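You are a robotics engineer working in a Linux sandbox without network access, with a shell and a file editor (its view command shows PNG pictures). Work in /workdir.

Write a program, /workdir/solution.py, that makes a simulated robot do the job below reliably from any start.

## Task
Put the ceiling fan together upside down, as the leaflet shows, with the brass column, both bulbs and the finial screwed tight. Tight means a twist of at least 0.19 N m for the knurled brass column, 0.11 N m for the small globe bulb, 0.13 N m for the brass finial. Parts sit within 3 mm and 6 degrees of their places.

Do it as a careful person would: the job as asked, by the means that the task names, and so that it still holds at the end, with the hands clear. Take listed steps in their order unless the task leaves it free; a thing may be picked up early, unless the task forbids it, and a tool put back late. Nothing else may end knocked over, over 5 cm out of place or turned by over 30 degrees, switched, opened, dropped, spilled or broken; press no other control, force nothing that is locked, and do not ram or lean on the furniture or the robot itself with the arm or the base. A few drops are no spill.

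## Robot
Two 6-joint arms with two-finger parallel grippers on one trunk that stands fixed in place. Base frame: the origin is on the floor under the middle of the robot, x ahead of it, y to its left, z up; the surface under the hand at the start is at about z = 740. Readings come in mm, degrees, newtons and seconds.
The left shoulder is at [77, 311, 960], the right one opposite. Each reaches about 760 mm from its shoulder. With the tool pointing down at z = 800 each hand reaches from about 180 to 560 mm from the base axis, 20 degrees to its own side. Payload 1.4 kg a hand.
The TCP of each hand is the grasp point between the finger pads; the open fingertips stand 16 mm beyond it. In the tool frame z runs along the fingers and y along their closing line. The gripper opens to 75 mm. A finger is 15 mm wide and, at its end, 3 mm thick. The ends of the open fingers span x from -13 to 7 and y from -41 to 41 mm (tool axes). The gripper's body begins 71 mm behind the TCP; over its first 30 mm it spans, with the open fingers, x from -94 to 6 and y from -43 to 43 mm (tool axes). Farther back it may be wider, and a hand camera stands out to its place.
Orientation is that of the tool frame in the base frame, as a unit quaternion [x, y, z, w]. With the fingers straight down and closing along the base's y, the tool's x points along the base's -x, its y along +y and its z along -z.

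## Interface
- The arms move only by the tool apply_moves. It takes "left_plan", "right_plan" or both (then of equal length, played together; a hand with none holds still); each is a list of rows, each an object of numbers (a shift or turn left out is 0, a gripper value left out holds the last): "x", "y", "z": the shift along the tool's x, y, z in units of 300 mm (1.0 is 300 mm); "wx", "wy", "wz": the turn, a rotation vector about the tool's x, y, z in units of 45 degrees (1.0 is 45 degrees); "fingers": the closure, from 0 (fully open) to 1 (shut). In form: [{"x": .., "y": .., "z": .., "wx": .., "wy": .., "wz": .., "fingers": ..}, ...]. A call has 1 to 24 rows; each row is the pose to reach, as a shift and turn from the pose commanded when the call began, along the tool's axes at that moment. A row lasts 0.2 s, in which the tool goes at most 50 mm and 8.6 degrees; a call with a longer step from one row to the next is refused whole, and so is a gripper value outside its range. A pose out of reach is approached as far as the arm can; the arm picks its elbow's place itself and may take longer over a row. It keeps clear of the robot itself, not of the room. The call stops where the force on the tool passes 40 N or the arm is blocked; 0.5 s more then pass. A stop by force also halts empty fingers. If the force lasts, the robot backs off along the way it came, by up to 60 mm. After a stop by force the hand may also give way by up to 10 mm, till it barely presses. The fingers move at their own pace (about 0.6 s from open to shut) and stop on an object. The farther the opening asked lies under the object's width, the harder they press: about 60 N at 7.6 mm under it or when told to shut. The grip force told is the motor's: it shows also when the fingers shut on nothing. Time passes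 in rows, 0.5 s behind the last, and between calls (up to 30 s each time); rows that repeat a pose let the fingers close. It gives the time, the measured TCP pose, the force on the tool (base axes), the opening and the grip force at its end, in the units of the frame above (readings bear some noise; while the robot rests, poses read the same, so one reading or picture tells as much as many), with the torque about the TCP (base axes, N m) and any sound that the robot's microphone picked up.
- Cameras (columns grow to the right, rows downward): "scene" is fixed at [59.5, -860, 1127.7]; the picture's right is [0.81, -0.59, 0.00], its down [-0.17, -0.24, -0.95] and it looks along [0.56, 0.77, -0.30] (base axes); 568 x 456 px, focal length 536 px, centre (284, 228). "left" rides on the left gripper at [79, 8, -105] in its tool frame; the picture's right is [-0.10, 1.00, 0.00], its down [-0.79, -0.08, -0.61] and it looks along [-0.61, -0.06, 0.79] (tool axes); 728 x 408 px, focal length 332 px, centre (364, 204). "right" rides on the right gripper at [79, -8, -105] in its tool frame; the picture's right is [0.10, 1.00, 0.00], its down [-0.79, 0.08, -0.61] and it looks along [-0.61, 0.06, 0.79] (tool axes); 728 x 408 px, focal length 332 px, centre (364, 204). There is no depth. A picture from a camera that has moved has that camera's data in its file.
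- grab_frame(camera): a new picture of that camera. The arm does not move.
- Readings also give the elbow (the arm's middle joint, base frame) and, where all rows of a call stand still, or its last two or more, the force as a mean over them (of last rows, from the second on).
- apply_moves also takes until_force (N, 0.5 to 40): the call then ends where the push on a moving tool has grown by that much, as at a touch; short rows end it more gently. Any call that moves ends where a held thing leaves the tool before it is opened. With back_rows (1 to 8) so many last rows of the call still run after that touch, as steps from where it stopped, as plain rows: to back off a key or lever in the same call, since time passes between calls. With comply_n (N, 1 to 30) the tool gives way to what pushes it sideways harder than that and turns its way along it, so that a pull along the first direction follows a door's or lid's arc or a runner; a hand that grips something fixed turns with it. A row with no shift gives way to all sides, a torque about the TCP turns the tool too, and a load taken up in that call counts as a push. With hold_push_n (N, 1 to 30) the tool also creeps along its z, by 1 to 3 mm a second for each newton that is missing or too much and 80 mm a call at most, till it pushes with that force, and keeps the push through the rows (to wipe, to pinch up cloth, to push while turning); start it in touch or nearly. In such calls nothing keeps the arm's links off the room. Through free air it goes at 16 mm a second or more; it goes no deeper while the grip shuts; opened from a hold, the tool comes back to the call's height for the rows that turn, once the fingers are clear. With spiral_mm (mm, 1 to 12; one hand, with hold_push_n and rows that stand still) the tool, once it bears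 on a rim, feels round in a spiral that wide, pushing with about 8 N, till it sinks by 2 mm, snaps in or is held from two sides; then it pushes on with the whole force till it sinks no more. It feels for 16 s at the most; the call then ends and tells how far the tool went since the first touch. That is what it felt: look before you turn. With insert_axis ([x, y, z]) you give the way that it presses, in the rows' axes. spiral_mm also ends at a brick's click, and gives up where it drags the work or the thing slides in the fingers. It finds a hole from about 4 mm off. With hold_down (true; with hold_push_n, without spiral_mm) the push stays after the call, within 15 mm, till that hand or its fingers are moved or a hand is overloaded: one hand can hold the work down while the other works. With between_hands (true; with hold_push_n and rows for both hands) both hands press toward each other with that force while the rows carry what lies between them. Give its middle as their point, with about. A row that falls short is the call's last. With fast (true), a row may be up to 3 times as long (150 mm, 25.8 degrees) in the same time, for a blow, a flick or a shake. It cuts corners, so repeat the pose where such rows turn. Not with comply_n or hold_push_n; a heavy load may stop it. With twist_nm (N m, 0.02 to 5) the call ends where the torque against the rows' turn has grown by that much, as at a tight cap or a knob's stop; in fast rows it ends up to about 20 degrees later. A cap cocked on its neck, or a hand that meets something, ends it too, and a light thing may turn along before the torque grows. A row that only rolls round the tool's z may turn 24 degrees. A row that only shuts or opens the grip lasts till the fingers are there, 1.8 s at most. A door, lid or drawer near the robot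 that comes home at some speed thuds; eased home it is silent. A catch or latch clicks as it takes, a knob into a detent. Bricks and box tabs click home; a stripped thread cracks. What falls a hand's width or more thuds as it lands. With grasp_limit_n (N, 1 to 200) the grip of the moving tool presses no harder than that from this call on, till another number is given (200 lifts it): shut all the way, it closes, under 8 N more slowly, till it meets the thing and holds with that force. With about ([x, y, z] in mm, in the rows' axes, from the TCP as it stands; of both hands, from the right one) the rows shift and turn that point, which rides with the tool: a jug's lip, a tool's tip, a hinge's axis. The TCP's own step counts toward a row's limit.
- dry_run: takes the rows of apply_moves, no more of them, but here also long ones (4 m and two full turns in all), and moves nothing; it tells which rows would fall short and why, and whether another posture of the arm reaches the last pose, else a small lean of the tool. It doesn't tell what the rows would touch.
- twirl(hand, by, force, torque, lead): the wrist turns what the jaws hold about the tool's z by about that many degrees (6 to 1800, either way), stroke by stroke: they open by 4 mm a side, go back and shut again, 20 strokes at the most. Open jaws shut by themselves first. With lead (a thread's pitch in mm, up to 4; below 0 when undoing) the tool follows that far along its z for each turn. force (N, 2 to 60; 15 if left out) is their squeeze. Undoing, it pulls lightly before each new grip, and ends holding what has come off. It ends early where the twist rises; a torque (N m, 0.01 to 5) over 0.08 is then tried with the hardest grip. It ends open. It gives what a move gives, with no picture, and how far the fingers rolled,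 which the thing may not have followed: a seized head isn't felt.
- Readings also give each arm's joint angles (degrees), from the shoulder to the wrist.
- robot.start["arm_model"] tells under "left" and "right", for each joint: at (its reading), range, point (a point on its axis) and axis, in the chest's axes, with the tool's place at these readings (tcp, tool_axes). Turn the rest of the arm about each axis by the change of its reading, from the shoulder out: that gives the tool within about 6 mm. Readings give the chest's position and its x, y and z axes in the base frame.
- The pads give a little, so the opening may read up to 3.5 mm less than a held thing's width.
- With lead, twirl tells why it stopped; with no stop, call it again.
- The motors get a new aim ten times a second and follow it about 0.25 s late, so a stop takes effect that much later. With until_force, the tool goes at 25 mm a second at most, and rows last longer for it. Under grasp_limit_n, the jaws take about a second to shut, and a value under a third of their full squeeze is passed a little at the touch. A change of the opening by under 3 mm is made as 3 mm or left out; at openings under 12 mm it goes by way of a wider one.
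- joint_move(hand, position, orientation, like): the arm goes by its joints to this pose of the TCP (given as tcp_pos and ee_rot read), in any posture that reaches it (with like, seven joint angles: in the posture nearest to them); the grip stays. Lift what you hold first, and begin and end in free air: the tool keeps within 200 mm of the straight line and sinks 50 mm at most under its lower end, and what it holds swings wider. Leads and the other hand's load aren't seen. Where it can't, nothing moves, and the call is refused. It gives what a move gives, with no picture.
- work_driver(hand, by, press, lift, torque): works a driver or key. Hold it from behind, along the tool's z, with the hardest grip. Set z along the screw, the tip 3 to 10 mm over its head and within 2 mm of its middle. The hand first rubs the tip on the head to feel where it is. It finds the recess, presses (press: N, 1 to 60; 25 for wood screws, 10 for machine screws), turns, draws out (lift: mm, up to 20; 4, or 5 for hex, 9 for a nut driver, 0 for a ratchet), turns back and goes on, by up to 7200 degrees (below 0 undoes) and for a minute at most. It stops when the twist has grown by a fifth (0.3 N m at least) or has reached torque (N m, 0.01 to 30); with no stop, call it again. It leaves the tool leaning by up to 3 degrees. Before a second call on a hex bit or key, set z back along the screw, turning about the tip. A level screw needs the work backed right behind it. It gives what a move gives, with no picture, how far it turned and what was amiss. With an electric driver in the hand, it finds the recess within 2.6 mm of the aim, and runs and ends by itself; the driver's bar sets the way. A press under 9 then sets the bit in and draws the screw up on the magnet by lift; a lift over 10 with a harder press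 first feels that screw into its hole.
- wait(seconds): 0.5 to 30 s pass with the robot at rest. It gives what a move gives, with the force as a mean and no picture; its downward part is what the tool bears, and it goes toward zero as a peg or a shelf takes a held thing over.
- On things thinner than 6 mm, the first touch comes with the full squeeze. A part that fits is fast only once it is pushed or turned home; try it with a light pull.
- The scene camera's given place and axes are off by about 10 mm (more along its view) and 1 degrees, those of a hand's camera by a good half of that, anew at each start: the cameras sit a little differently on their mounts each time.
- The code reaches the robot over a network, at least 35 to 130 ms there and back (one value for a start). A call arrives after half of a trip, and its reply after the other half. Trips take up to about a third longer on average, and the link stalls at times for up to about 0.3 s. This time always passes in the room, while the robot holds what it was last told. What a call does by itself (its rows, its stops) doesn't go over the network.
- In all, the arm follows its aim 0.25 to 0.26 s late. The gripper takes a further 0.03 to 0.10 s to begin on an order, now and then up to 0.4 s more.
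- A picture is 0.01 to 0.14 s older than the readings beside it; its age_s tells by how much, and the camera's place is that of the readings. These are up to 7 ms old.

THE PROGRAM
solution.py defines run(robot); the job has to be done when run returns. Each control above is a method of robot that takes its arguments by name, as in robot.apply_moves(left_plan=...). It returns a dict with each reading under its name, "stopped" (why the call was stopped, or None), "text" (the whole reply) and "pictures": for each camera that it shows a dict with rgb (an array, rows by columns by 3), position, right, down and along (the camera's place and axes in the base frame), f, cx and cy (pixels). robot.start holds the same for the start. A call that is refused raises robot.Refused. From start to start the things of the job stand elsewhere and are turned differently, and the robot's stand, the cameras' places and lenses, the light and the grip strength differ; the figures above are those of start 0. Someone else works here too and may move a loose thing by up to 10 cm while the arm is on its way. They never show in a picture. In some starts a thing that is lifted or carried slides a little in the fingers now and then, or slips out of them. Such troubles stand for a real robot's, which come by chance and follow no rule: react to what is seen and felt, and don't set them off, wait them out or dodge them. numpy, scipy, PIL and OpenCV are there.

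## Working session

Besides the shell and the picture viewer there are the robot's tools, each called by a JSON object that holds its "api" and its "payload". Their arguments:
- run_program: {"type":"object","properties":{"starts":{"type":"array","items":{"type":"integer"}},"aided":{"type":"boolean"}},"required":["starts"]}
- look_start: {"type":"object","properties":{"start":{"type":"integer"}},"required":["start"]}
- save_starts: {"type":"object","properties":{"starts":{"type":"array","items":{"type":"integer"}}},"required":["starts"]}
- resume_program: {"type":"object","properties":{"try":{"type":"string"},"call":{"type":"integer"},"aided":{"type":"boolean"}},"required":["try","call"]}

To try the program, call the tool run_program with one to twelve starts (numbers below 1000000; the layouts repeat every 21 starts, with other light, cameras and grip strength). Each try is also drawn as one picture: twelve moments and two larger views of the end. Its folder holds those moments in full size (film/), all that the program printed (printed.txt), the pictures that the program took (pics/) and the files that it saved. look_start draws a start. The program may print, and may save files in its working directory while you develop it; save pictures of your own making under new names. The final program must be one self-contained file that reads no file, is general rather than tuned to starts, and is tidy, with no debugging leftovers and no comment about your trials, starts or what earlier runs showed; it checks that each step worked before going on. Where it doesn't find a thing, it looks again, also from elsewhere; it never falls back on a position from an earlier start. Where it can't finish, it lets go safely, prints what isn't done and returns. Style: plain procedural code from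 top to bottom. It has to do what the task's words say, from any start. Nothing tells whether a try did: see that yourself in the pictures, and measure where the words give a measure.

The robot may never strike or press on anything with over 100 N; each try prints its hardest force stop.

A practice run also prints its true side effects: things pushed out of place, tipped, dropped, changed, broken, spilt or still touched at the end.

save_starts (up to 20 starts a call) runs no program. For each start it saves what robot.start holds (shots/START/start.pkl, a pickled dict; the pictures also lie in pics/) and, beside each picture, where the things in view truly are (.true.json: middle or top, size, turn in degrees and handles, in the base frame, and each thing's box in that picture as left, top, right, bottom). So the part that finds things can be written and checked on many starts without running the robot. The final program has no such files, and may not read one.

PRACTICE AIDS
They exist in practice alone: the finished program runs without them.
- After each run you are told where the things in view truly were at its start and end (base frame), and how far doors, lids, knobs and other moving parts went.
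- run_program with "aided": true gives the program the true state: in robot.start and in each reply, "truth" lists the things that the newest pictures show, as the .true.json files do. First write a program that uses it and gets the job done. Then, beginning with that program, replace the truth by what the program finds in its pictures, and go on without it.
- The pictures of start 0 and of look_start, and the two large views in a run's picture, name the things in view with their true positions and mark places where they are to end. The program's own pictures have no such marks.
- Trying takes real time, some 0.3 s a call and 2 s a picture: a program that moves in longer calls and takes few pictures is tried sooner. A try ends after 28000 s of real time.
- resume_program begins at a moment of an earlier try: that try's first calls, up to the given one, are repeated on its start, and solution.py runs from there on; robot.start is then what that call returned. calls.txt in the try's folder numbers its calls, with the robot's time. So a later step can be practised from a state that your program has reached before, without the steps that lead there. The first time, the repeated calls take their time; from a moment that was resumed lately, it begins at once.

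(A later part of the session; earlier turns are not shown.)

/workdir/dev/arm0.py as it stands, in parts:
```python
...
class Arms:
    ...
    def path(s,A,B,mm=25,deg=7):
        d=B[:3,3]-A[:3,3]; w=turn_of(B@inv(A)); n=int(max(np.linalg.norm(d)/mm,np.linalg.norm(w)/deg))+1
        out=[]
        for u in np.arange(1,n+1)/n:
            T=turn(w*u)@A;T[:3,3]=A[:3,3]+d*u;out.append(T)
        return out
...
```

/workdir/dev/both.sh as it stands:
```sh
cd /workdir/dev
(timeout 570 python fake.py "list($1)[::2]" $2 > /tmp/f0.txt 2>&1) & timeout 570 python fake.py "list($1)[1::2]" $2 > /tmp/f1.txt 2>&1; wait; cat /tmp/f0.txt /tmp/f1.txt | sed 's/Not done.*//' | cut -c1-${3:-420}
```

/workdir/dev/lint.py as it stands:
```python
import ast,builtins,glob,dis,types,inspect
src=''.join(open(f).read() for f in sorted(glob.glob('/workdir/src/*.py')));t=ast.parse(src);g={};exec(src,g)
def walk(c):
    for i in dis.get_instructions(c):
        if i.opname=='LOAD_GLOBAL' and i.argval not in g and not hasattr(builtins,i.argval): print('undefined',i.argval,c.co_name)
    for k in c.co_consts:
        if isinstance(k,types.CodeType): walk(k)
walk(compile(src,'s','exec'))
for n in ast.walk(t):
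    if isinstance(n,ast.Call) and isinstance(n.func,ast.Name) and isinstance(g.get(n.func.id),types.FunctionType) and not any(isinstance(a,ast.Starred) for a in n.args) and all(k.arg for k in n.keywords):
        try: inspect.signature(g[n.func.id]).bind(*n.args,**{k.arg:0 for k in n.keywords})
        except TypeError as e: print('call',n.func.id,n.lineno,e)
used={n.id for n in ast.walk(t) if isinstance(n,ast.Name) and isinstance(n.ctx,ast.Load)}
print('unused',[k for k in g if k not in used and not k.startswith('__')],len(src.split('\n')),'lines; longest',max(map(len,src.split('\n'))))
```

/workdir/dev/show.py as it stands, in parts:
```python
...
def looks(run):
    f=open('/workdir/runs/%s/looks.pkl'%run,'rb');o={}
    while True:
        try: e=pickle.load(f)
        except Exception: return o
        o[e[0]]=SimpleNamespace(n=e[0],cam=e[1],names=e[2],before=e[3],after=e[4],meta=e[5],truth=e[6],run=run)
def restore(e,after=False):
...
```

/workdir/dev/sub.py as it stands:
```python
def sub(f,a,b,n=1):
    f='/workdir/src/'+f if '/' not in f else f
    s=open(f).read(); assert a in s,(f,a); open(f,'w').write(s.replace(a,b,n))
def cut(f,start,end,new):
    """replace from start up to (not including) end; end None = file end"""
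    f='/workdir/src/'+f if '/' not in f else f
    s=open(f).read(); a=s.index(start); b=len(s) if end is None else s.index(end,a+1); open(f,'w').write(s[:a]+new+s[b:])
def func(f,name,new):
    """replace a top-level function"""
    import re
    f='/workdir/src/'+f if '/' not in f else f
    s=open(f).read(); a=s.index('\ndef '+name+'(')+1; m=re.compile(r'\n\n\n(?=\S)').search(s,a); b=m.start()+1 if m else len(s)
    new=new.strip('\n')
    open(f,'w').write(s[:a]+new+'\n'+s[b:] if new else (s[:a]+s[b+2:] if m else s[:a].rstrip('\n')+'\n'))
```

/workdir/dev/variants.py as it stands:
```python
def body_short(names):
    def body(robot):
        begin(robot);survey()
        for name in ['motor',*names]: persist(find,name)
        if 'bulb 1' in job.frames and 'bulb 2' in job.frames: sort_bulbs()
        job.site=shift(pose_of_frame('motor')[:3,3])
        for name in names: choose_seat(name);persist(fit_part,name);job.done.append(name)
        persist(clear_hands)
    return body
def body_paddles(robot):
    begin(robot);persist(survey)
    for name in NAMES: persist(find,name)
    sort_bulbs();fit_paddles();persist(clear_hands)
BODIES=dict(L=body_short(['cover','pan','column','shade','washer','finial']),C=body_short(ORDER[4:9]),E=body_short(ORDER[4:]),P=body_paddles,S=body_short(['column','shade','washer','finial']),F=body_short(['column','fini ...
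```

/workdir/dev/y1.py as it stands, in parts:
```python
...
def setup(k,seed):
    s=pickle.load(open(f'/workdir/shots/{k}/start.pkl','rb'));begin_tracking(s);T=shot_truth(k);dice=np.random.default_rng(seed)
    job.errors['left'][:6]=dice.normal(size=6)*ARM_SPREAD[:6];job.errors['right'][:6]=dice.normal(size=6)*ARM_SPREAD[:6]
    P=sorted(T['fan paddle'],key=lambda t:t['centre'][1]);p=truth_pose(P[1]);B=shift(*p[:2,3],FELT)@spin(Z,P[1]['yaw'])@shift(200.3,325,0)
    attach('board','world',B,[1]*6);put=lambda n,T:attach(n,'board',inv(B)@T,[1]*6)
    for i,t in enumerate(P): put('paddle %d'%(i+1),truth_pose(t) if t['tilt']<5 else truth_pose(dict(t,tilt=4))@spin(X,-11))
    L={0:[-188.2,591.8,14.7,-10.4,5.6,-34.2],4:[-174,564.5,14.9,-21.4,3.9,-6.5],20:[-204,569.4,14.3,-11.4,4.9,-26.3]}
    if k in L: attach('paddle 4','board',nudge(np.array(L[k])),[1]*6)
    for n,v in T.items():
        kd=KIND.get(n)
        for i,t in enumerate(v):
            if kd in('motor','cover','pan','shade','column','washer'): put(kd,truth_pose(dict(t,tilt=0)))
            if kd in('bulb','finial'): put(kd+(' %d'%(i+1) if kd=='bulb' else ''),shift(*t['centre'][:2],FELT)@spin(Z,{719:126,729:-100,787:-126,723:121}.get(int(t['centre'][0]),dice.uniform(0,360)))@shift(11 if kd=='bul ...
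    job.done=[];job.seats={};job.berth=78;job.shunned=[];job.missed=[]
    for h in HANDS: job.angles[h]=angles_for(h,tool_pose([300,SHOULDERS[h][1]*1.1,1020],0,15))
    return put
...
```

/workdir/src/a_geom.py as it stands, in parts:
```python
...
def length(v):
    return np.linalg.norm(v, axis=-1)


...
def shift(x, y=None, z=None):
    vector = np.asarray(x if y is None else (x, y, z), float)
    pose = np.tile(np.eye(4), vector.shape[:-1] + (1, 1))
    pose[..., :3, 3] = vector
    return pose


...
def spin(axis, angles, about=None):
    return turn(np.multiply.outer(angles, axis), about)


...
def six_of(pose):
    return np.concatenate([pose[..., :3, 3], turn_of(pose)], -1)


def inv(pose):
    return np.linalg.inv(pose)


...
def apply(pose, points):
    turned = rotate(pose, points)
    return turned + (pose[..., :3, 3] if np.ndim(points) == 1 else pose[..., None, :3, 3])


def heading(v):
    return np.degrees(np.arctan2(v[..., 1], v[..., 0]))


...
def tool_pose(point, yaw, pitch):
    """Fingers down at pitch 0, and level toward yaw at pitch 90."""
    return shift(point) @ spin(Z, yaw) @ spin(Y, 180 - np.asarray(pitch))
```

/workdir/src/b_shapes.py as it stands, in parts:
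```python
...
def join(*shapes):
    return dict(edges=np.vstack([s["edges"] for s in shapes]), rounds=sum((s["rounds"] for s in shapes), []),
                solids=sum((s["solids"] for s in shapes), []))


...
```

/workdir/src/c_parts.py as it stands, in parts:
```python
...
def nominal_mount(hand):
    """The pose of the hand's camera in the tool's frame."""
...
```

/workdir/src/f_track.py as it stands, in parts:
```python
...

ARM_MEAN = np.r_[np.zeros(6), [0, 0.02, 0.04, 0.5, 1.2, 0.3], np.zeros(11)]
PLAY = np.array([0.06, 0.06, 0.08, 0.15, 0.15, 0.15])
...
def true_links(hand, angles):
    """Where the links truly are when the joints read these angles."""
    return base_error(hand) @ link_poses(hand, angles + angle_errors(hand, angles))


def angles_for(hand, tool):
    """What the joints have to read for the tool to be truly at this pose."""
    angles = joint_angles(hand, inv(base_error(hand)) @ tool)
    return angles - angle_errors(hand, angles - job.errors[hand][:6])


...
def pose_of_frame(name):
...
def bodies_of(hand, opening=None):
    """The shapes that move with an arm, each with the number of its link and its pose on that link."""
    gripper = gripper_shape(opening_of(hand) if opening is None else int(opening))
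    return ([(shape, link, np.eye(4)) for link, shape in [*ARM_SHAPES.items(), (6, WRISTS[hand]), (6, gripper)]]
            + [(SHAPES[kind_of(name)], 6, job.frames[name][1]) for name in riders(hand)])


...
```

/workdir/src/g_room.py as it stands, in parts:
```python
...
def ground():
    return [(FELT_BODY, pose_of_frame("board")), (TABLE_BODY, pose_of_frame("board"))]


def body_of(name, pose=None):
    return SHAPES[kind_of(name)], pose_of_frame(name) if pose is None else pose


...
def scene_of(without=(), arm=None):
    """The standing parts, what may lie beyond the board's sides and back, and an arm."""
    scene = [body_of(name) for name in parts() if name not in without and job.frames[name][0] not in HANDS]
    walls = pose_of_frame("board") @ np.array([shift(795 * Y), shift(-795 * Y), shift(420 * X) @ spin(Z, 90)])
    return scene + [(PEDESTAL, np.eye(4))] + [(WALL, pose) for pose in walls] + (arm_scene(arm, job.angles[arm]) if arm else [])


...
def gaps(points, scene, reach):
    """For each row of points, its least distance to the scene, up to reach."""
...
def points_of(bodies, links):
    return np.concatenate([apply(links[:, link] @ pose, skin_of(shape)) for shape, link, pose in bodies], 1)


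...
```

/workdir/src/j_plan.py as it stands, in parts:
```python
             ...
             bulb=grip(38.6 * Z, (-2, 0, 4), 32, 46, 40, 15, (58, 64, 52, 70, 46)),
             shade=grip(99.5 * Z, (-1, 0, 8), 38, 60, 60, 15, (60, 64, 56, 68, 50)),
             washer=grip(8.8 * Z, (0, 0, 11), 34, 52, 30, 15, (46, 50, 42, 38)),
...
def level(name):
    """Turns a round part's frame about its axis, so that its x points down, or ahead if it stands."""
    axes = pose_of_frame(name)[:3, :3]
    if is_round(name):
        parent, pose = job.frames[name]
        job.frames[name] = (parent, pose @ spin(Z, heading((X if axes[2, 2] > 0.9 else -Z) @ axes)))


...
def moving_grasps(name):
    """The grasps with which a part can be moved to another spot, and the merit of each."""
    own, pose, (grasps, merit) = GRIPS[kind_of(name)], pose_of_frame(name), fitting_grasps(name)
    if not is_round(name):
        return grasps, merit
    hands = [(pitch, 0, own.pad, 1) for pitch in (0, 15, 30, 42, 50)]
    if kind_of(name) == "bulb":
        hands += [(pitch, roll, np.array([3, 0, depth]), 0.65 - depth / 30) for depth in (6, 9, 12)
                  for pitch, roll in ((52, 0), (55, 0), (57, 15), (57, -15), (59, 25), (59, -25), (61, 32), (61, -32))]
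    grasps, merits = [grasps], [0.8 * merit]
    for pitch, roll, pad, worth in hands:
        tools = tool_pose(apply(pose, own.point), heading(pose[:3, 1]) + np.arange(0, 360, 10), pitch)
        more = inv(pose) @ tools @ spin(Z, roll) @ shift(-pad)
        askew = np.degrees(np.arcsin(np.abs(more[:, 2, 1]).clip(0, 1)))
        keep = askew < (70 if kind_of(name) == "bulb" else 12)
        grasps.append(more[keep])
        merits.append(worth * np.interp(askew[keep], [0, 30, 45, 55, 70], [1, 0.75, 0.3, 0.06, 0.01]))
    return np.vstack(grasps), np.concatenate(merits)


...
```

```bash
cd /workdir/dev; grep -n "def tool_pose" -A6 ../src/a_geom.py; cat > a16.py <<'E'
from show import *
def parts_of(h,n,tools,opening):
    a=angles_for(h,tools);links=true_links(h,a);pts=points_of(bodies_of(h,opening)[1:5],links).astype(np.float32)
    tips=length(pts[0]-links[0,6,:3,3])<opening/2+18;close=[body_of(n)];sc=scene_of([n])
    return a,np.c_[gaps(pts[:,tips],close,9),gaps(pts[:,tips],ground(),9),gaps(pts[:,tips],sc,20),gaps(pts[:,~tips],ground(),30),gaps(pts[:,~tips],sc+close,30)]
for run,n in (('018_start88',10),('017_start65',10),('018_start84',23)):
    e=looks(run)[n];restore(e,True)
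    b=max(('bulb 1','bulb 2'),key=lambda b:length((pose_of_frame(b)[:3,3]-SHOULDERS['right'])[:2]));level(b);T=pose_of_frame(b);c=apply(T,38.6*Z);az=heading(c-SHOULDERS['right'])
    print(run,c.round(),'az %.0f axis %.0f'%(az,heading(T[:3,2])))
    for pitch,roll in ((59,25),(59,-25),(62,35),(62,-35)):
        yaws=np.arange(-30,31,10);tools=tool_pose(c,az+yaws,pitch)@spin(Z,roll)@shift(-3,0,-12)
        a,g=parts_of('right',b,tools,46);ask=np.degrees(np.arcsin(np.abs((inv(T)@tools)[:,2,1])))
        for y,aa,gg,k in zip(yaws,a,g,ask):
            if aa[2]>20: print('  ',pitch,roll,'yaw',y,'J',aa.round(),'askew %.0f'%k,'gaps',gg.round(1))
E
timeout 550 python a16.py
```

```text
91:def tool_pose(point, yaw, pitch):
92-    """Fingers down at pitch 0, and level toward yaw at pitch 90."""
93-    return shift(point) @ spin(Z, yaw) @ spin(Y, 180 - np.asarray(pitch))
018_start88 [ 778. -277.  765.] az 2 axis -125
   59 25 yaw -20 J [ 4. 82. 36.  4. 18. 37.] askew 52 gaps [ 3.5  3.5 20.  -2.7 30. ]
   59 25 yaw -10 J [ 2. 80. 41. -0.  8. 30.] askew 50 gaps [ 3.9  3.5 20.  -2.7 30. ]
   59 25 yaw 0 J [-0. 81. 39.  0. -2. 24.] askew 46 gaps [ 4.9  3.5 20.  -2.7 11. ]
   59 25 yaw 10 J [ -3.  85.  30.   6. -13.  18.] askew 40 gaps [ 5.9  3.5 20.  -2.7 11. ]
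   59 -25 yaw -10 J [  6.  85.  31.   5.  11. -18.] askew 51 gaps [ 4.1  3.5 20.   2.9 11. ]
   59 -25 yaw 0 J [  3.  81.  39.   0.   1. -24.] askew 42 gaps [ 6.6  3.5 20.   2.9 -1.8]
   59 -25 yaw 10 J [  1.  80.  40.  -0. -10. -30.] askew 33 gaps [ 7.1  3.5 20.   2.9 -1.4]
   59 -25 yaw 20 J [ -1.  82.  36.   4. -20. -37.] askew 24 gaps [ 7.6  3.5 20.   2.9  4. ]
   62 35 yaw -30 J [ 6. 82. 39.  1. 29. 53.] askew 42 gaps [ 5.9  0.5 20.  -6.5 30. ]
   62 35 yaw -20 J [ 4. 78. 47. -7. 19. 46.] askew 43 gaps [ 5.6  0.5 20.  -6.5 30. ]
   62 35 yaw -10 J [  1.  77.  49. -10.   8.  40.] askew 43 gaps [ 5.5  0.5 20.  -6.5 30. ]
   62 35 yaw 0 J [-1. 79. 47. -9. -3. 34.] askew 40 gaps [ 5.7  0.5 20.  -6.5 14.6]
   62 35 yaw 10 J [ -3.  82.  39.  -4. -14.  28.] askew 36 gaps [ 6.5  0.5 20.  -6.5  7.1]
   62 -35 yaw -10 J [  6.  82.  39.  -4.  12. -28.] askew 46 gaps [ 4.1  0.5 20.   2.3  2.3]
   62 -35 yaw 0 J [  4.  79.  47.  -9.   2. -34.] askew 38 gaps [ 7.1  0.5 20.   2.3 -1.3]
   62 -35 yaw 10 J [  2.  77.  49.  -9.  -9. -40.] askew 29 gaps [ 7.4  0.5 20.   2.3 -0.6]
   62 -35 yaw 20 J [ -1.  78.  47.  -6. -20. -46.] askew 21 gaps [ 7.7  0.5 20.   2.3  5.5]
   62 -35 yaw 30 J [ -3.  82.  39.   1. -31. -53.] askew 12 gaps [ 7.3  0.5 20.   2.3 -9.9]
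017_start65 [723. -54. 764.] az 20 axis -100
   59 25 yaw -20 J [23. 86. 29. 10. 19. 34.] askew 52 gaps [  3.9   3.6  20.   -3.5 -30. ]
   59 25 yaw -10 J [21. 83. 35.  5.  8. 27.] askew 52 gaps [  3.6   3.6  20.   -3.6 -30.1]
   59 25 yaw 0 J [19. 84. 33.  5. -2. 21.] askew 49 gaps [  4.1   3.6  20.   -3.6 -30.1]
   59 -25 yaw 0 J [ 22.  84.  33.   5.   1. -27.] askew 48 gaps [  5.    3.6  20.    2.  -15.7]
   59 -25 yaw 10 J [ 20.  83.  35.   5.  -9. -33.] askew 39 gaps [  6.9   3.6  20.    2.1 -14.7]
   59 -25 yaw 20 J [ 18.  86.  29.  10. -20. -40.] askew 30 gaps [ 7.3  3.6 20.   2.2 -9.4]
   62 35 yaw -30 J [25. 85. 33.  6. 30. 50.] askew 40 gaps [  6.5   0.6  20.   -7.1 -27.6]
   62 35 yaw -20 J [23. 81. 42. -2. 19. 43.] askew 43 gaps [  5.7   0.6  20.   -7.2 -30.5]
   62 35 yaw -10 J [20. 80. 45. -5.  8. 37.] askew 43 gaps [  5.5   0.6  20.   -7.3 -30.4]
   62 35 yaw 0 J [18. 81. 42. -4. -3. 31.] askew 42 gaps [  5.6   0.6  20.   -7.4 -30.5]
   62 35 yaw 10 J [ 16.  86.  33.   2. -14.  25.] askew 39 gaps [  6.    0.6  20.   -7.4 -30.6]
   62 -35 yaw -10 J [ 25.  85.  33.   1.  13. -31.] askew 52 gaps [  1.6   0.6  20.    1.4 -29.4]
   62 -35 yaw 0 J [ 23.  81.  42.  -4.   2. -37.] askew 44 gaps [  5.2   0.6  20.    1.4 -25.3]
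   62 -35 yaw 10 J [ 21.  80.  45.  -5.  -9. -43.] askew 35 gaps [  7.    0.6  20.    1.5 -23.4]
   62 -35 yaw 20 J [ 18.  81.  42.  -2. -20. -49.] askew 27 gaps [  7.6   0.6  20.    1.6 -13. ]
   62 -35 yaw 30 J [ 16.  85.  32.   6. -31. -56.] askew 18 gaps [ 7.6  0.6 20.   1.7 -4.8]
018_start84 [708. -43. 765.] az 22 axis 130
   59 25 yaw -30 J [27. 76. 48.  1. 32. 45.] askew 32 gaps [  7.2   3.4  20.   -2.9 -30.3]
   59 25 yaw -20 J [24. 73. 55. -6. 22. 38.] askew 41 gaps [  6.8   3.4  20.   -2.9 -30.3]
   59 25 yaw -10 J [ 22.  72.  58. -10.  12.  31.] askew 50 gaps [  4.3   3.4  20.   -2.9 -29.1]
   59 25 yaw 0 J [ 20.  72.  57. -10.   1.  25.] askew 59 gaps [  1.6   3.4  20.   -2.9 -17.9]
   59 25 yaw 10 J [ 18.  74.  52.  -6. -10.  18.] askew 69 gaps [ 0.3  3.4 20.  -2.9  5.6]
   59 25 yaw 20 J [ 16.  78.  43.   1. -20.  11.] askew 78 gaps [ 0.5  3.4 20.  -2.9 10.9]
   59 -25 yaw -20 J [ 28.  79.  42.   1.  25. -10.] askew 46 gaps [  4.9   3.4  20.    2.8 -16.6]
   59 -25 yaw -10 J [ 26.  74.  52.  -6.  15. -17.] askew 50 gaps [  3.8   3.4  20.    2.8 -16.5]
   59 -25 yaw 0 J [ 24.  72.  57. -10.   5. -23.] askew 53 gaps [  3.4   3.4  20.    2.8 -11. ]
   59 -25 yaw 10 J [ 22.  72.  58. -10.  -6. -30.] askew 53 gaps [ 3.8  3.4 20.   2.8 -2.7]
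   59 -25 yaw 20 J [ 19.  73.  55.  -7. -17. -37.] askew 50 gaps [ 4.9  3.4 20.   2.8  4.7]
   59 -25 yaw 30 J [ 17.  75.  49.   0. -27. -44.] askew 45 gaps [ 6.   3.4 20.   2.8  9.5]
   62 35 yaw -30 J [27. 73. 57. -8. 33. 54.] askew 28 gaps [  7.5   0.4  20.   -6.7 -30.9]
   62 35 yaw -20 J [ 24.  71.  62. -15.  22.  47.] askew 37 gaps [  7.2   0.4  20.   -6.7 -30.9]
   62 35 yaw -10 J [ 22.  70.  64. -17.  11.  40.] askew 45 gaps [  4.5   0.4  20.   -6.7 -29.8]
   62 35 yaw 0 J [ 19.  71.  62. -17.   0.  34.] askew 54 gaps [  0.8   0.4  20.   -6.7 -25.8]
   62 35 yaw 10 J [ 17.  74.  57. -14. -11.  28.] askew 62 gaps [-1.5  0.4 20.  -6.7 -4.9]
   62 35 yaw 20 J [ 15.  78.  48.  -6. -21.  22.] askew 69 gaps [-1.6  0.4 20.  -6.7 15.8]
   62 35 yaw 30 J [ 13.  88.  26.   9. -31.  15.] askew 74 gaps [ 0.1  0.4 20.  -6.7 11.8]
   62 -35 yaw -30 J [ 31.  89.  23.  11.  37. -13.] askew 36 gaps [  6.6   0.4  20.    2.1 -28.4]
   62 -35 yaw -20 J [ 29.  78.  47.  -6.  27. -21.] askew 40 gaps [  5.7   0.4  20.    2.1 -27.1]
   62 -35 yaw -10 J [ 27.  74.  57. -13.  16. -27.] askew 43 gaps [  5.5   0.4  20.    2.1 -24.2]
   62 -35 yaw 0 J [ 25.  71.  62. -17.   5. -33.] askew 44 gaps [  5.5   0.4  20.    2.1 -13.7]
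   62 -35 yaw 10 J [ 22.  70.  64. -18.  -6. -39.] askew 43 gaps [ 5.7  0.4 20.   2.1 -7.3]
   62 -35 yaw 20 J [ 20.  71.  62. -15. -17. -45.] askew 40 gaps [ 6.6  0.4 20.   2.1 -2.8]
   62 -35 yaw 30 J [ 17.  73.  57.  -9. -28. -52.] askew 36 gaps [ 6.9  0.4 20.   2.1 -0.2]
```

```bash
cd /workdir/dev; cat > a17.py <<'E'
exec(open('a16.py').read().split('for run,n in')[0])
e=looks('017_start65')[10];restore(e,True)
b=max(('bulb 1','bulb 2'),key=lambda b:length((pose_of_frame(b)[:3,3]-SHOULDERS['right'])[:2]));level(b);T=pose_of_frame(b);c=apply(T,38.6*Z);c[2]=765;az=heading(c-SHOULDERS['right'])
for roll in (0,-15,-25,-33,-38,-43):
  for pitch in range(52,66):
    tools=tool_pose(c,az+8,pitch)@spin(Z,roll)@shift(np.array([[-3,0,-d] for d in (6,9,12)]))
    a,g=parts_of('right',b,tools,46)
    if 2<g[2,3]<9: print(roll,pitch,'J3',a[:,2].round(),'tip',g[:,1].round(1),'cam',g[:,3].round(1))
E
timeout 550 python a17.py
```

```text
0 55 J3 [14. 14. 14.] tip [9. 9. 9.] cam [3.6 5.2 6.9]
0 56 J3 [14. 14. 14.] tip [9. 9. 9.] cam [0.9 2.4 4. ]
-15 56 J3 [14. 14. 14.] tip [4.6 6.1 7.7] cam [3.3 4.9 6.4]
-15 57 J3 [14. 14. 19.] tip [4.5 6.  7.6] cam [0.5 2.  3.5]
-25 57 J3 [14. 19. 27.] tip [1.4 2.9 4.5] cam [5.3 6.8 8.4]
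-25 58 J3 [20. 27. 31.] tip [1.3 2.9 4.5] cam [2.5 4.1 5.7]
-25 59 J3 [27. 31. 35.] tip [1.4 2.9 4.4] cam [-0.2  1.4  2.9]
-33 59 J3 [31. 34. 37.] tip [-0.9  0.6  2.2] cam [5.6 7.1 8.6]
-33 60 J3 [34. 37. 40.] tip [-0.9  0.6  2.1] cam [3.  4.5 5.9]
-33 61 J3 [37. 40. 42.] tip [-0.8  0.6  2. ] cam [0.4 1.8 3.3]
-38 61 J3 [38. 41. 44.] tip [-2.2 -0.7  0.7] cam [4.8 6.2 7.7]
-38 62 J3 [41. 43. 46.] tip [-2.1 -0.8  0.6] cam [2.2 3.6 5. ]
-38 63 J3 [43. 45. 47.] tip [-2.1 -0.8  0.6] cam [-0.3  1.   2.4]
-43 63 J3 [44. 46. 48.] tip [-3.4 -2.  -0.7] cam [4.7 6.1 7.4]
-43 64 J3 [46. 48. 50.] tip [-3.3 -2.  -0.7] cam [2.2 3.5 4.8]
-43 65 J3 [47. 49. 51.] tip [-3.3 -2.1 -0.8] cam [-0.3  1.   2.2]
```

```bash
cd /workdir; cat > /tmp/e3.py <<'E'
import sys;sys.path.insert(0,'/workdir/dev')
from sub import *
sub('j_plan.py','for pitch, roll in ((52, 0), (55, 0), (57, 15), (57, -15), (59, 25), (59, -25), (61, 32), (61, -32))]','for pitch, roll in ((51, 0), (54, 0), (57, 25), (57, -25), (59, 33), (59, -33), (61, 38), (61, -38))]')
E
python /tmp/e3.py; cd dev; timeout 550 python a14.py | head -8; cat fake.py
```

```text
018_start98 56 d 695 rel 109 n 35 best 0.035 s 0.013 right angles [ 18.  77.  43.   4. -29. -43.] point in tool [ 3. -0. 12.] askew 46 pitch 57 tilt -21 0.9s
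018_start98 59 d 696 rel 112 n 44 best 0.027 s 0.013 right angles [ 17.  80.  38.   8. -32. -45.] point in tool [ 3.  0. 12.] askew 46 pitch 57 tilt -21 0.9s
018_start98 65 d 697 rel 110 n 39 best 0.026 s 0.013 right angles [ 17.  79.  40.   6. -30. -43.] point in tool [ 3.  0. 12.] askew 46 pitch 57 tilt -21 0.9s
018_start84 23 d 697 rel 108 n 11 best 0.023 s 0.001 right angles [ 18.  76.  46.   4. -24. -43.] point in tool [ 3.  0. 12.] askew 46 pitch 57 tilt -21 0.6s
018_start88 10 d 718 rel -127 n 9 best 0.047 s 0.003 right angles [ -1.  81.  38.   4. -23. -47.] point in tool [ 3. -0. 12.] askew 17 pitch 59 tilt -28 0.7s
018_start101 17 d 655 rel 177 n 54 best 0.650 s 0.191 right angles [20. 77. 38. 26. -6. -2.] point in tool [-2.  0.  4.] askew 10 pitch 42 tilt -0 0.8s
017_start63 17 d 700 rel 103 n 7 best 0.028 s 0.004 right angles [ 17.  80.  37.  11. -29. -48.] point in tool [ 3. -0. 12.] askew 41 pitch 57 tilt -21 0.5s
017_start65 10 d 707 rel -120 n 0 best 0.000 s 0.000 None 0.1s
"""kinematic run of the whole program with perfect perception: python fake.py "[0,1]" seed [v]"""
import os;os.environ['OMP_NUM_THREADS']=os.environ['OPENBLAS_NUM_THREADS']='1'
exec(open('/workdir/dev/y1.py').read().split("if __name__")[0].replace('from lib import *',"exec(open('/workdir/dev/lib.py').read())"))
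V=len(sys.argv)>3;OUT=[];CLOCK=[0]
def note(*a):
    OUT.append(' '.join(map(str,a)))
    if V: print('%5.0f'%CLOCK[0],*a,flush=True)
good=SimpleNamespace(share=.7,amount=100,evidence=10)
def drive(hand,angles,push=0*Z,twist=0.,free=True):
    angles=np.asarray(angles);CLOCK[0]+=.2*(len(angles)+3)+.6
    if leeway(angles).min()<-4: note('LIMIT',hand,leeway(angles).min().round(1),sys._getframe(2).f_code.co_name,sys._getframe(3).f_code.co_name)
    job.angles[hand]=angles[-1].clip(LOWEST,HIGHEST)
    pts=points_of(bodies_of(hand)[1:5],true_links(hand,angles.clip(LOWEST,HIGHEST))).astype(np.float32)
    for n,sc in [(n,[body_of(n)]) for n in parts() if n not in(CUR[0],*riders(hand))]+[('arm',arm_shapes(other_hand(hand)))]:
        g=gaps(pts,sc,5).min()
        if g<(0.5 if CUR[0]!='washer' else -2.5): note('NEAR',hand,n,g.round(1),sys._getframe(2).f_code.co_name,sys._getframe(3).f_code.co_name,CUR[0])
CUR=[None]
def set_fingers(hand,opening,squeeze=200): job.reply[hand+'_opening']=opening or GRIPS[kind_of(CUR[0])].width-1;job.reply[hand+'_grasp_force']=0 if opening else 20;CLOCK[0]+=1.4
def pause(s=.5): pass
def picture_from(h): return None
def sight(*a,**k): return good
def seek(*a): pass
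def check_hold(*a): pass
def tighten(h,n,w,b):
    set_fingers(h,0);swing(h,n,-SWING);set_fingers(h,GRIPS[kind_of(n)].width+12);return 1
def bites(h,n): swing(h,n,-SWING);return True
_approach=approach
def approach(h,n,g): CUR[0]=n;_approach(h,n,g)
_sink=sink
def sink(h,n,d):
    if d>0: _sink(h,n,min(d,offset(n)[2]-SEATS[kind_of(n)].entry+min(SEATS[kind_of(n)].depth,9)))
def wrapf(name,post=None):
    f=globals()[name]
    def g(*a,**k):
        try: r=f(*a,**k)
        except Failed as e:
            if not hasattr(e,'s'): e.s=1;note('FAILED',name,e)
            raise
        if post: post(r,*a)
        return r
    globals()[name]=g
for n in 'route approach put_in shove enter screw_tight move_aside'.split(): wrapf(n)
wrapf('lay_down',lambda r,h,n,p:(V or os.environ.get('L') or n in job.seats) and note('%s->%s%s'%(n,p[:2,3].round().astype(int),'^' if p[2,2]>.99 else '')))
wrapf('best_stand',lambda r,n,p:V and note(n,'stand',six_of(shift(-p[:3,3])@r@inv(p)@shift(p[:3,3]))[[0,1,5]].round().astype(int)))
wrapf('best_fitting_grasp',lambda r,n:(V or r[0]<.2) and note('%s %s%.2f'%(n,(r[1] or '-')[0],r[0])+('(g%.2f s%.2f p%.0f)'%(grasp_comfort(r[1],n,pose_of_frame(n),r[2][None])[0],best_seat_pose(r[1],n,r[2])[0],pitch_of(r[2])) if r[1] else '')))
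_btg=best_turning_grasp
wrapf('best_turning_grasp',lambda r,n:V and note('turn %s %s'%(n,r[0][0]),joint_angles(r[0],pose_of_frame(n)@r[1]).round()))
wrapf('viewpoint',lambda r,*a:r is None and note('no view',CUR[0]))
_watch=watch
def watch(h,n,p):
    _watch(h,n,p)
    if os.environ.get('W'):
        own=SEATS[kind_of(n)];m=apply(p,own.tip)+own.entry*Z;e=pose_of_frame(h+' camera')[:3,3]-m;o=pose_of_frame(other_hand(h)+' camera')[:3,3]-m
        keep=job.angles[other_hand(h)];job.angles[other_hand(h)]=posture_for(other_hand(h),n,shift(own.entry*Z)@p)
        pic=dict(f=332.,centre=np.array([363.5,203.5]),floor=np.zeros((408,728)))
        am=lambda x:visible_lines(pic,*view_of(h,x))['weights'].sum()
        note('W %s d%.0f e%.0f a%.0f n%.0f'%(n,length(e),90-angle_between(e,Z),angle_between(e,o),am(n)));job.angles[other_hand(h)]=keep
exec(open('/workdir/dev/variants.py').read())
if os.environ.get('VAR'):
    def run(r):
        try: BODIES[os.environ['VAR']](r)
        except Failed as e: print('Stopped',e)
def explain(h,n,g):
    sc,p=best_seat_pose(h,n,g);st=seating_stages(n,p)@g;A=angles_for(h,st);fan=['motor',*job.done];op=GRIPS[kind_of(n)].width+12
    for a in A:
        links=true_links(h,a[None]);pts=points_of(bodies_of(h,op)[1:5],links).astype(np.float32);tips=length(pts[0]-links[0,6,:3,3])<op/2+18
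        o=[(gaps(pts[:,~tips],[body_of(x)],12)[0].round(1),x) for x in parts() if x!=n]+[(gaps(pts[:,~tips],[(PEDESTAL,np.eye(4))],12)[0].round(1),'ped')]
        note('\n   ',a.round(),'lee %.0f'%leeway(a),'tips %.1f'%gaps(pts[:,tips],[body_of(x) for x in fan],9)[0],min(o))
if os.environ.get('X'):
    _bf=best_fitting_grasp
    def best_fitting_grasp(n):
        r=_bf(n)
        if r[1] and best_seat_pose(r[1],n,r[2])[0]<.4: explain(r[1],n,r[2])
        return r
_tk=take
def take(h,n,g):
    if kind_of(n)=='bulb':
        a=np.degrees(np.arcsin(abs(g[2,1])));d=apply(inv(g),GRIPS['bulb'].point)[2]
        if a>35 or d>7: note('%s askew %.0f depth %.0f'%(n,a,d))
    _tk(h,n,g)
for k in eval(sys.argv[1]):
    _s=sight;t0=time.time();OUT.clear();CLOCK[0]=0;setup(k,k+int(sys.argv[2]));job.last_seen={};job.shunned=[]
    def begin(robot): pass
    run(None);print(k,'robot %.0f s, cpu %.0f s:'%(CLOCK[0],time.time()-t0),'' if V else ' | '.join(dict.fromkeys(OUT)).replace('paddle ','P').replace('bulb ','B'),flush=True)
```

```bash
cd /workdir/dev; cat > a18.py <<'E'
from show import *
E={h:[] for h in HANDS};C={h:[] for h in HANDS}
for run in sorted(os.path.basename(p) for p in glob.glob('/workdir/runs/018_start*')):
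    L=looks(run);e=L[max(L)]
    if e.before['reply']['t']<1000: continue
    for h in HANDS: E[h].append(np.delete(e.after['errors'][h],range(12,18)));C[h].append(six_of(inv(nominal_mount(h))@e.after['frames'][h+' camera'][1]))
for h in HANDS:
    A=np.array(E[h]);print(h,len(A),'\n mean',A.mean(0),'\n sd  ',A.std(0),'\n cam',np.mean(C[h],0),np.std(C[h],0))
print(np.delete(ARM_MEAN,range(12,18)),'\n',np.delete(ARM_SPREAD,range(12,18)))
E
timeout 500 python a18.py
```

```text
left 8 
 mean [-0.14  0.42  0.21  0.48 -0.4   1.16  0.    0.05 -0.05  0.43  0.93  0.32  0.44  0.3  -2.53 -0.02 -1.  ] 
 sd   [0.23 0.35 0.27 1.82 1.52 2.   0.   0.01 0.01 0.08 0.15 0.02 3.06 1.56 1.67 0.11 0.42] 
 cam [ 0.8   1.13  1.04 -0.04  0.24 -0.48] [2.05 3.28 5.3  0.21 0.17 0.35]
right 8 
 mean [ 0.22  0.05  0.35 -0.16  0.38 -0.07  0.    0.06 -0.02  0.47  1.04  0.32 -0.61 -0.3  -0.87  0.   -0.82] 
 sd   [0.23 0.25 0.22 1.57 1.49 1.8  0.   0.01 0.03 0.06 0.09 0.05 2.65 1.46 1.16 0.13 0.23] 
 cam [-0.07  1.97  0.66 -0.02 -0.31  0.35] [1.75 2.97 6.46 0.45 0.29 0.31]
[0.   0.   0.   0.   0.   0.   0.   0.02 0.04 0.5  1.2  0.3  0.   0.   0.   0.   0.  ] 
 [0.5  0.6  0.6  3.   1.5  2.   0.01 0.04 0.08 0.3  0.7  0.5  8.   6.   6.   0.2  0.4 ]
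```

```bash
cd /workdir; cat > /tmp/e4.py <<'E'
import sys;sys.path.insert(0,'/workdir/dev')
from sub import *
sub('f_track.py','ARM_MEAN = np.r_[np.zeros(6), [0, 0.02, 0.04, 0.5, 1.2, 0.3], np.zeros(11)]','ARM_MEAN = np.r_[[0, 0.2, 0.25, 0, 0, 0], [0, 0.055, -0.03, 0.45, 1, 0.3], np.zeros(6), [0, 0, -1.5, 0, -0.9]]')
sub('/workdir/dev/y1.py',"    P=sorted(","    for h in HANDS: job.errors[h][18:20]=dice.normal(size=2)*[6,2]\n    if k==2: job.errors['right'][18]=-14\n    P=sorted(")
E
python /tmp/e4.py; python dev/lint.py; bash dev/both.sh "range(21)" 0 520
```

```text
unused [] 2191 lines; longest 129
The column is tight, at about 1.00 N m.
The bulb 1 is tight, at about 1.00 N m.
The bulb 2 is tight, at about 1.00 N m.
The finial is tight, at about 1.00 N m.
0 robot 1159 s, cpu 23 s: B1 askew 46 depth 12
The column is tight, at about 1.00 N m.
The bulb 1 is tight, at about 1.00 N m.
The bulb 2 is tight, at about 1.00 N m.
Trying again at 0 s, as the shade is out of reach.
Trying again at 0 s, as the shade is out of reach.
Trying again at 0 s, as the shade is out of reach.
Trying again at 0 s, as the shade is out of reach.
Stopped, as the shade is out of reach. 
2 robot 910 s, cpu 21 s: B1 askew 16 depth 12 | B2 r0.20(g0.34 s0.87 p70) | shade -0.00 | FAILED move_aside the shade is out of reach
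The column is tight, at about 1.00 N m.
The bulb 1 is tight, at about 1.00 N m.
The bulb 2 is tight, at about 1.00 N m.
The finial is tight, at about 1.00 N m.
4 robot 1136 s, cpu 22 s: B2 askew 25 depth 12 | P4 l0.08(g0.44 s0.36 p0) | LIMIT right -7.6 travel approach
The column is tight, at about 1.00 N m.
The bulb 1 is tight, at about 1.00 N m.
The bulb 2 is tight, at about 1.00 N m.
The finial is tight, at about 1.00 N m.
6 robot 1077 s, cpu 22 s: 
The column is tight, at about 1.00 N m.
The bulb 1 is tight, at about 1.00 N m.
The bulb 2 is tight, at about 1.00 N m.
The finial is tight, at about 1.00 N m.
8 robot 1126 s, cpu 22 s: B2 askew 29 depth 9 | B2 l0.05(g0.83 s0.09 p70)
The column is tight, at about 1.00 N m.
Trying again at 0 s, as no free way for the right arm.
The bulb 1 is tight, at about 1.00 N m.
The bulb 2 is tight, at about 1.00 N m.
The finial is tight, at about 1.00 N m.
10 robot 1141 s, cpu 24 s: B2 askew 38 depth 4 | B1 r0.09(g0.18 s0.77 p70) | FAILED route no free way for the right arm | B1->[ 426 -284]
The column is tight, at about 1.00 N m.
The bulb 1 is tight, at about 1.00 N m.
The bulb 2 is tight, at about 1.00 N m.
The finial is tight, at about 1.00 N m.
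12 robot 1091 s, cpu 20 s: B1 askew 10 depth 9
The column is tight, at about 1.00 N m.
The bulb 1 is tight, at about 1.00 N m.
The bulb 2 is tight, at about 1.00 N m.
The finial is tight, at about 1.00 N m.
14 robot 1134 s, cpu 22 s: LIMIT left -4.6 travel survey | B1 askew 46 depth 12 | P4 l0.20(g0.51 s0.50 p-8)
The column is tight, at about 1.00 N m.
The bulb 1 is tight, at about 1.00 N m.
The bulb 2 is tight, at about 1.00 N m.
The finial is tight, at about 1.00 N m.
16 robot 1139 s, cpu 25 s: B1 askew 47 depth 4 | B2 askew 38 depth 4
The column is tight, at about 1.00 N m.
The bulb 1 is tight, at about 1.00 N m.
The bulb 2 is tight, at about 1.00 N m.
The finial is tight, at about 1.00 N m.
18 robot 1104 s, cpu 28 s: 
Trying again at 0 s, as no free way for the left arm.
The column is tight, at about 1.00 N m.
The bulb 1 is tight, at about 1.00 N m.
The bulb 2 is tight, at about 1.00 N m.
The finial is tight, at about 1.00 N m.
20 robot 1084 s, cpu 24 s: FAILED route no free way for the left arm | cover->[469 278]^
The column is tight, at about 1.00 N m.
The bulb 1 is tight, at about 1.00 N m.
The bulb 2 is tight, at about 1.00 N m.
The finial is tight, at about 1.00 N m.
1 robot 1147 s, cpu 26 s: B1 askew 38 depth 4
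The column is tight, at about 1.00 N m.
The bulb 1 is tight, at about 1.00 N m.
The bulb 2 is tight, at about 1.00 N m.
The finial is tight, at about 1.00 N m.
3 robot 1100 s, cpu 28 s: B2 askew 38 depth 4
The column is tight, at about 1.00 N m.
The bulb 1 is tight, at about 1.00 N m.
The bulb 2 is tight, at about 1.00 N m.
The finial is tight, at about 1.00 N m.
5 robot 1125 s, cpu 25 s: 
The column is tight, at about 1.00 N m.
The bulb 1 is tight, at about 1.00 N m.
The bulb 2 is tight, at about 1.00 N m.
The finial is tight, at about 1.00 N m.
7 robot 1122 s, cpu 21 s: 
The column is tight, at about 1.00 N m.
The bulb 1 is tight, at about 1.00 N m.
The bulb 2 is tight, at about 1.00 N m.
The finial is tight, at about 1.00 N m.
9 robot 1106 s, cpu 22 s: B2 askew 38 depth 4 | P1 r0.17(g0.85 s0.34 p-4)
The column is tight, at about 1.00 N m.
The bulb 1 is tight, at about 1.00 N m.
The bulb 2 is tight, at about 1.00 N m.
The finial is tight, at about 1.00 N m.
11 robot 1115 s, cpu 21 s: P1 r0.08(g0.67 s0.19 p-4) | B2 r0.19(g0.23 s0.82 p58)
The column is tight, at about 1.00 N m.
The bulb 1 is tight, at about 1.00 N m.
The bulb 2 is tight, at about 1.00 N m.
The finial is tight, at about 1.00 N m.
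13 robot 1151 s, cpu 23 s: 
The column is tight, at about 1.00 N m.
The bulb 1 is tight, at about 1.00 N m.
The bulb 2 is tight, at about 1.00 N m.
The finial is tight, at about 1.00 N m.
15 robot 1090 s, cpu 26 s: 
The column is tight, at about 1.00 N m.
The bulb 1 is tight, at about 1.00 N m.
The bulb 2 is tight, at about 1.00 N m.
The finial is tight, at about 1.00 N m.
17 robot 1109 s, cpu 23 s: B2 askew 38 depth 12
The column is tight, at about 1.00 N m.
The bulb 1 is tight, at about 1.00 N m.
The bulb 2 is tight, at about 1.00 N m.
The finial is tight, at about 1.00 N m.
19 robot 1129 s, cpu 24 s: B1 askew 47 depth 4
```

```bash
cd /workdir; sed -i "s#cat /tmp/f0.txt /tmp/f1.txt |#cat /tmp/f0.txt /tmp/f1.txt | grep -v 'is tight' |#" dev/both.sh; cd dev; timeout 300 python fake.py "[2]" 0 v 2>&1 | grep -v "is tight" | cut -c1-160 | tail -42; python - <<'E'
exec(open('/workdir/dev/y1.py').read().split("if __name__")[0])
for k in range(21):
    setup(k,k);print(k,' '.join('%s %s %.0f'%(n[:3],pose_of_frame(n)[:2,3].round().astype(int),min(length((pose_of_frame(n)[:3,3]-SHOULDERS[h])[:2]) for h in HANDS)) for n in ('shade','cover','pan','column','washer')))
E
```

```text
   47 column->[ 396 -438]^
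   78 washer->[401 347]^
   78 paddle 2 stand [  0 -24  -4]
  103 paddle 2 r0.47(g0.85 s0.72 p-8)
  138 paddle 1 stand [  0 -12  -4]
  191 paddle 1 r0.25(g0.75 s0.57 p-4)
  265 cover->[ 532 -462]^
  265 paddle 3 stand [-12  36   4]
  287 paddle 3 l0.36(g0.68 s0.69 p-8)
  322 bulb 1 askew 16 depth 12
  355 bulb 1->[ 524 -317]
  355 paddle 4 stand [-12  36  -4]
  376 paddle 4 l0.33(g0.89 s0.63 p-4)
  444 cover r0.84(g0.85 s0.98 p48)
  488 pan l0.38(g0.55 s0.80 p52)
  531 column r0.97(g0.97 s1.00 p48)
  571 turn column l [-36.  21.  95.  15.  -4.  -3.]
  686 bulb 1 r0.40(g0.81 s0.56 p64)
  729 turn bulb 1 l [-21.  19. 107.   6.  37.  28.]
  796 bulb 2 r0.20(g0.34 s0.87 p70)
  835 turn bulb 2 r [ 16.  43.  63.  61. -57. -75.]
  905 shade -0.00
  905 FAILED move_aside the shade is out of reach
Trying again at 0 s, as the shade is out of reach.
  910 shade -0.00
  910 FAILED move_aside the shade is out of reach
Trying again at 0 s, as the shade is out of reach.
  910 shade -0.00
  910 FAILED move_aside the shade is out of reach
Trying again at 0 s, as the shade is out of reach.
  910 shade -0.00
  910 FAILED move_aside the shade is out of reach
Trying again at 0 s, as the shade is out of reach.
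  910 shade -0.00
  910 FAILED move_aside the shade is out of reach
Stopped, as the shade is out of reach. Not done: shade, washer, finial.
2 robot 910 s, cpu 21 s: 
0 sha [ 763 -429] 715 cov [565 185] 518 pan [740 390] 686 col [395  45] 421 was [336 172] 304
1 sha [ 737 -435] 690 cov [564 141] 528 pan [740 345] 681 col [393   2] 447 was [ 419 -101] 410
2 sha [ 779 -489] 743 cov [565 135] 531 pan [743 397] 690 col [395  -5] 446 was [ 345 -117] 339
3 sha [ 750 -432] 703 cov [566 140] 531 pan [738 348] 680 col [398  -2] 451 was [361 -54] 389
4 sha [ 743 -467] 703 cov [565 135] 531 pan [740 340] 681 col [395  -5] 446 was [429  64] 438
5 sha [ 770 -322] 710 cov [561 139] 526 pan [734 346] 676 col [393  -3] 446 was [354  64] 377
6 sha [ 710 -329] 651 cov [447 181] 405 pan [690 390] 636 col [345  45] 382 was [324 -42] 369
7 sha [ 740 -440] 694 cov [565 135] 531 pan [740 340] 681 col [395  -5] 446 was [347  53] 379
8 sha [ 706 -399] 654 cov [513 170] 471 pan [682 381] 627 col [348  25] 398 was [359 109] 355
9 sha [ 740 -440] 694 cov [565 135] 531 pan [740 340] 681 col [395  -5] 446 was [343 -78] 360
10 sha [ 751 -378] 695 cov [491 136] 461 pan [735 355] 677 col [394   6] 445 was [357 146] 335
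11 sha [ 754 -450] 710 cov [565 135] 531 pan [740 340] 681 col [395  -5] 446 was [439 -60] 449
12 sha [ 696 -386] 642 cov [512 186] 466 pan [684 394] 631 col [344  43] 383 was [332 -42] 375
13 sha [ 765 -377] 709 cov [565 135] 531 pan [740 340] 681 col [395  -5] 446 was [397  56] 416
14 sha [ 740 -440] 694 cov [565 135] 531 pan [740 340] 681 col [395  -5] 446 was [377 119] 365
15 sha [ 714 -389] 660 cov [515 185] 469 pan [690 390] 636 col [345  45] 382 was [360 -54] 388
16 sha [ 768 -329] 709 cov [565 135] 531 pan [740 340] 681 col [395  -5] 446 was [404 156] 373
17 sha [ 727 -340] 668 cov [515 185] 469 pan [690 390] 636 col [345  45] 382 was [312 -26] 372
18 sha [ 776 -456] 733 cov [565 135] 531 pan [740 340] 681 col [395  -5] 446 was [338  86] 351
19 sha [ 776 -477] 738 cov [565 135] 531 pan [740 340] 681 col [395  -5] 446 was [391 160] 359
20 sha [ 714 -436] 668 cov [516 175] 473 pan [693 378] 638 col [345  36] 388 was [294 115] 298
```

```bash
cd /workdir/dev; cat > a19.py <<'E'
exec(open('/workdir/dev/y1.py').read().split("if __name__")[0])
exec(open('a16.py').read().split('for run,n in')[0].replace('from show import *',''))
setup(2,2);job.errors['right'][18]=-7
T=pose_of_frame('shade');c=apply(T,99.5*Z);az=heading(c-SHOULDERS['right'])
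for roll in (0,-12,-24):
  for pitch in (64,68,72,74,76,78,80):
    tools=tool_pose(c,az+roll*-.2,pitch)@spin(Z,roll)@shift(np.array([[1,0,-d] for d in (8,11)]))
    a,g=parts_of('right','shade',tools,60)
    print(roll,pitch,'J3',a[:,2].round(),'tips',g[:,0].round(1),'body',g[:,4].round(1),'ground',g[:,3].round())
E
timeout 550 python a19.py
```

```text
0 64 J3 [14. 14.] tips [2.3 3.8] body [30. 30.] ground [30. 30.]
0 68 J3 [14. 25.] tips [3.3 4.2] body [25.1 26. ] ground [30. 30.]
0 72 J3 [35. 38.] tips [3.7 4.4] body [18.1 17.3] ground [30. 30.]
0 74 J3 [39. 42.] tips [3.9 4.6] body [15.2 15.7] ground [30. 30.]
0 76 J3 [43. 45.] tips [4.1 4.7] body [12.1 11.5] ground [28. 28.]
0 78 J3 [46. 48.] tips [4.4 4.8] body [7.4 7.7] ground [22. 23.]
0 80 J3 [48. 50.] tips [4.6 5. ] body [2.8 3. ] ground [18. 18.]
-12 64 J3 [14. 14.] tips [-3.2 -1.8] body [25.7 27.1] ground [30. 30.]
-12 68 J3 [18. 26.] tips [-2.7 -1.7] body [20.8 22.6] ground [30. 30.]
-12 72 J3 [36. 39.] tips [-2.4 -1.7] body [18.1 19.7] ground [30. 30.]
-12 74 J3 [40. 43.] tips [-2.3 -1.6] body [16.7 17.9] ground [30. 30.]
-12 76 J3 [43. 46.] tips [-2.1 -1.5] body [12.5 12.9] ground [29. 30.]
-12 78 J3 [46. 48.] tips [-1.9 -1.4] body [7.8 8.1] ground [24. 25.]
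-12 80 J3 [48. 50.] tips [-1.7 -1.3] body [3.2 3.4] ground [19. 20.]
-24 64 J3 [14. 14.] tips [-8.6 -7.2] body [18.7 20.1] ground [30. 30.]
-24 68 J3 [24. 29.] tips [-8.6 -7.4] body [13.8 15.6] ground [30. 30.]
-24 72 J3 [37. 40.] tips [-8.4 -7.5] body [10.7 12.4] ground [30. 30.]
-24 74 J3 [41. 44.] tips [-8.3 -7.6] body [ 9.2 10.8] ground [30. 30.]
-24 76 J3 [44. 47.] tips [-8.2 -7.6] body [7.6 9.1] ground [30. 30.]
-24 78 J3 [47. 49.] tips [-8.  -7.5] body [6.1 7.5] ground [30. 30.]
-24 80 J3 [49. 51.] tips [-7.8 -7.5] body [4.6 5.9] ground [26. 26.]
```

```bash
cd /workdir; cat > /tmp/e5.py <<'E'
import sys;sys.path.insert(0,'/workdir/dev')
from sub import *
sub('j_plan.py','(60, 64, 56, 68, 50))','(60, 64, 56, 68, 50, 72, 76))')
sub('/workdir/dev/y1.py',"    if k==2: job.errors['right'][18]=-14\n","    for h in HANDS*('BS' in os.environ): job.errors[h][18]=float(os.environ['BS'])\n")
E
python /tmp/e5.py; BS=-13 bash dev/both.sh "range(21)" 100 330
```

```text
0 robot 1136 s, cpu 27 s: B1 askew 46 depth 12
Trying again at 0 s, as the pan is out of reach.
Trying again at 0 s, as the pan is out of reach.
Trying again at 0 s, as the pan is out of reach.
Trying again at 0 s, as the pan is out of reach.
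Stopped, as the pan is out of reach. 
2 robot 482 s, cpu 14 s: B1 askew 44 depth 12 | pan -0.00 | FAILED move_aside the pan is out of reach
Trying again at 0 s, as the paddle 4 is out of reach.
Trying again at 0 s, as the paddle 4 is out of reach.
Trying again at 0 s, as the paddle 4 is out of reach.
Trying again at 0 s, as the paddle 4 is out of reach.
Stopped, as the paddle 4 is out of reach. 
4 robot 419 s, cpu 15 s: B2 askew 25 depth 12 | P4 -0.00 | FAILED move_aside the P4 is out of reach
6 robot 1110 s, cpu 28 s: B1 askew 38 depth 4 | B2 askew 10 depth 12
8 robot 1132 s, cpu 32 s: B2 askew 39 depth 9 | B2 l0.05(g0.83 s0.09 p70)
Trying again at 0 s, as no free way for the left arm.
10 robot 1204 s, cpu 41 s: FAILED route no free way for the left arm | cover->[523 371]^
12 robot 1087 s, cpu 21 s: finial r0.13(g0.22 s0.99 p50)
14 robot 1127 s, cpu 27 s: B1 askew 43 depth 12
16 robot 1145 s, cpu 25 s: B2 askew 53 depth 12
18 robot 1153 s, cpu 26 s: 
20 robot 1109 s, cpu 23 s: 
1 robot 1158 s, cpu 30 s: B1 askew 38 depth 4 | B2 askew 38 depth 4 | B1 r0.18(g0.41 s0.64 p70)
3 robot 1097 s, cpu 25 s: B2 askew 38 depth 4
5 robot 1124 s, cpu 23 s: 
7 robot 1117 s, cpu 29 s: B2 askew 56 depth 4 | P1 r0.18(g0.76 s0.39 p-4)
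9 robot 1146 s, cpu 37 s: 
11 robot 1176 s, cpu 33 s: B2 askew 45 depth 12
13 robot 1109 s, cpu 24 s: P3 l0.17(g0.56 s0.38 p-8) | B2 askew 56 depth 4
15 robot 1089 s, cpu 24 s: 
17 robot 1111 s, cpu 25 s: B1 askew 25 depth 9 | B2 askew 47 depth 12
19 robot 1120 s, cpu 20 s: B2 askew 38 depth 4
```

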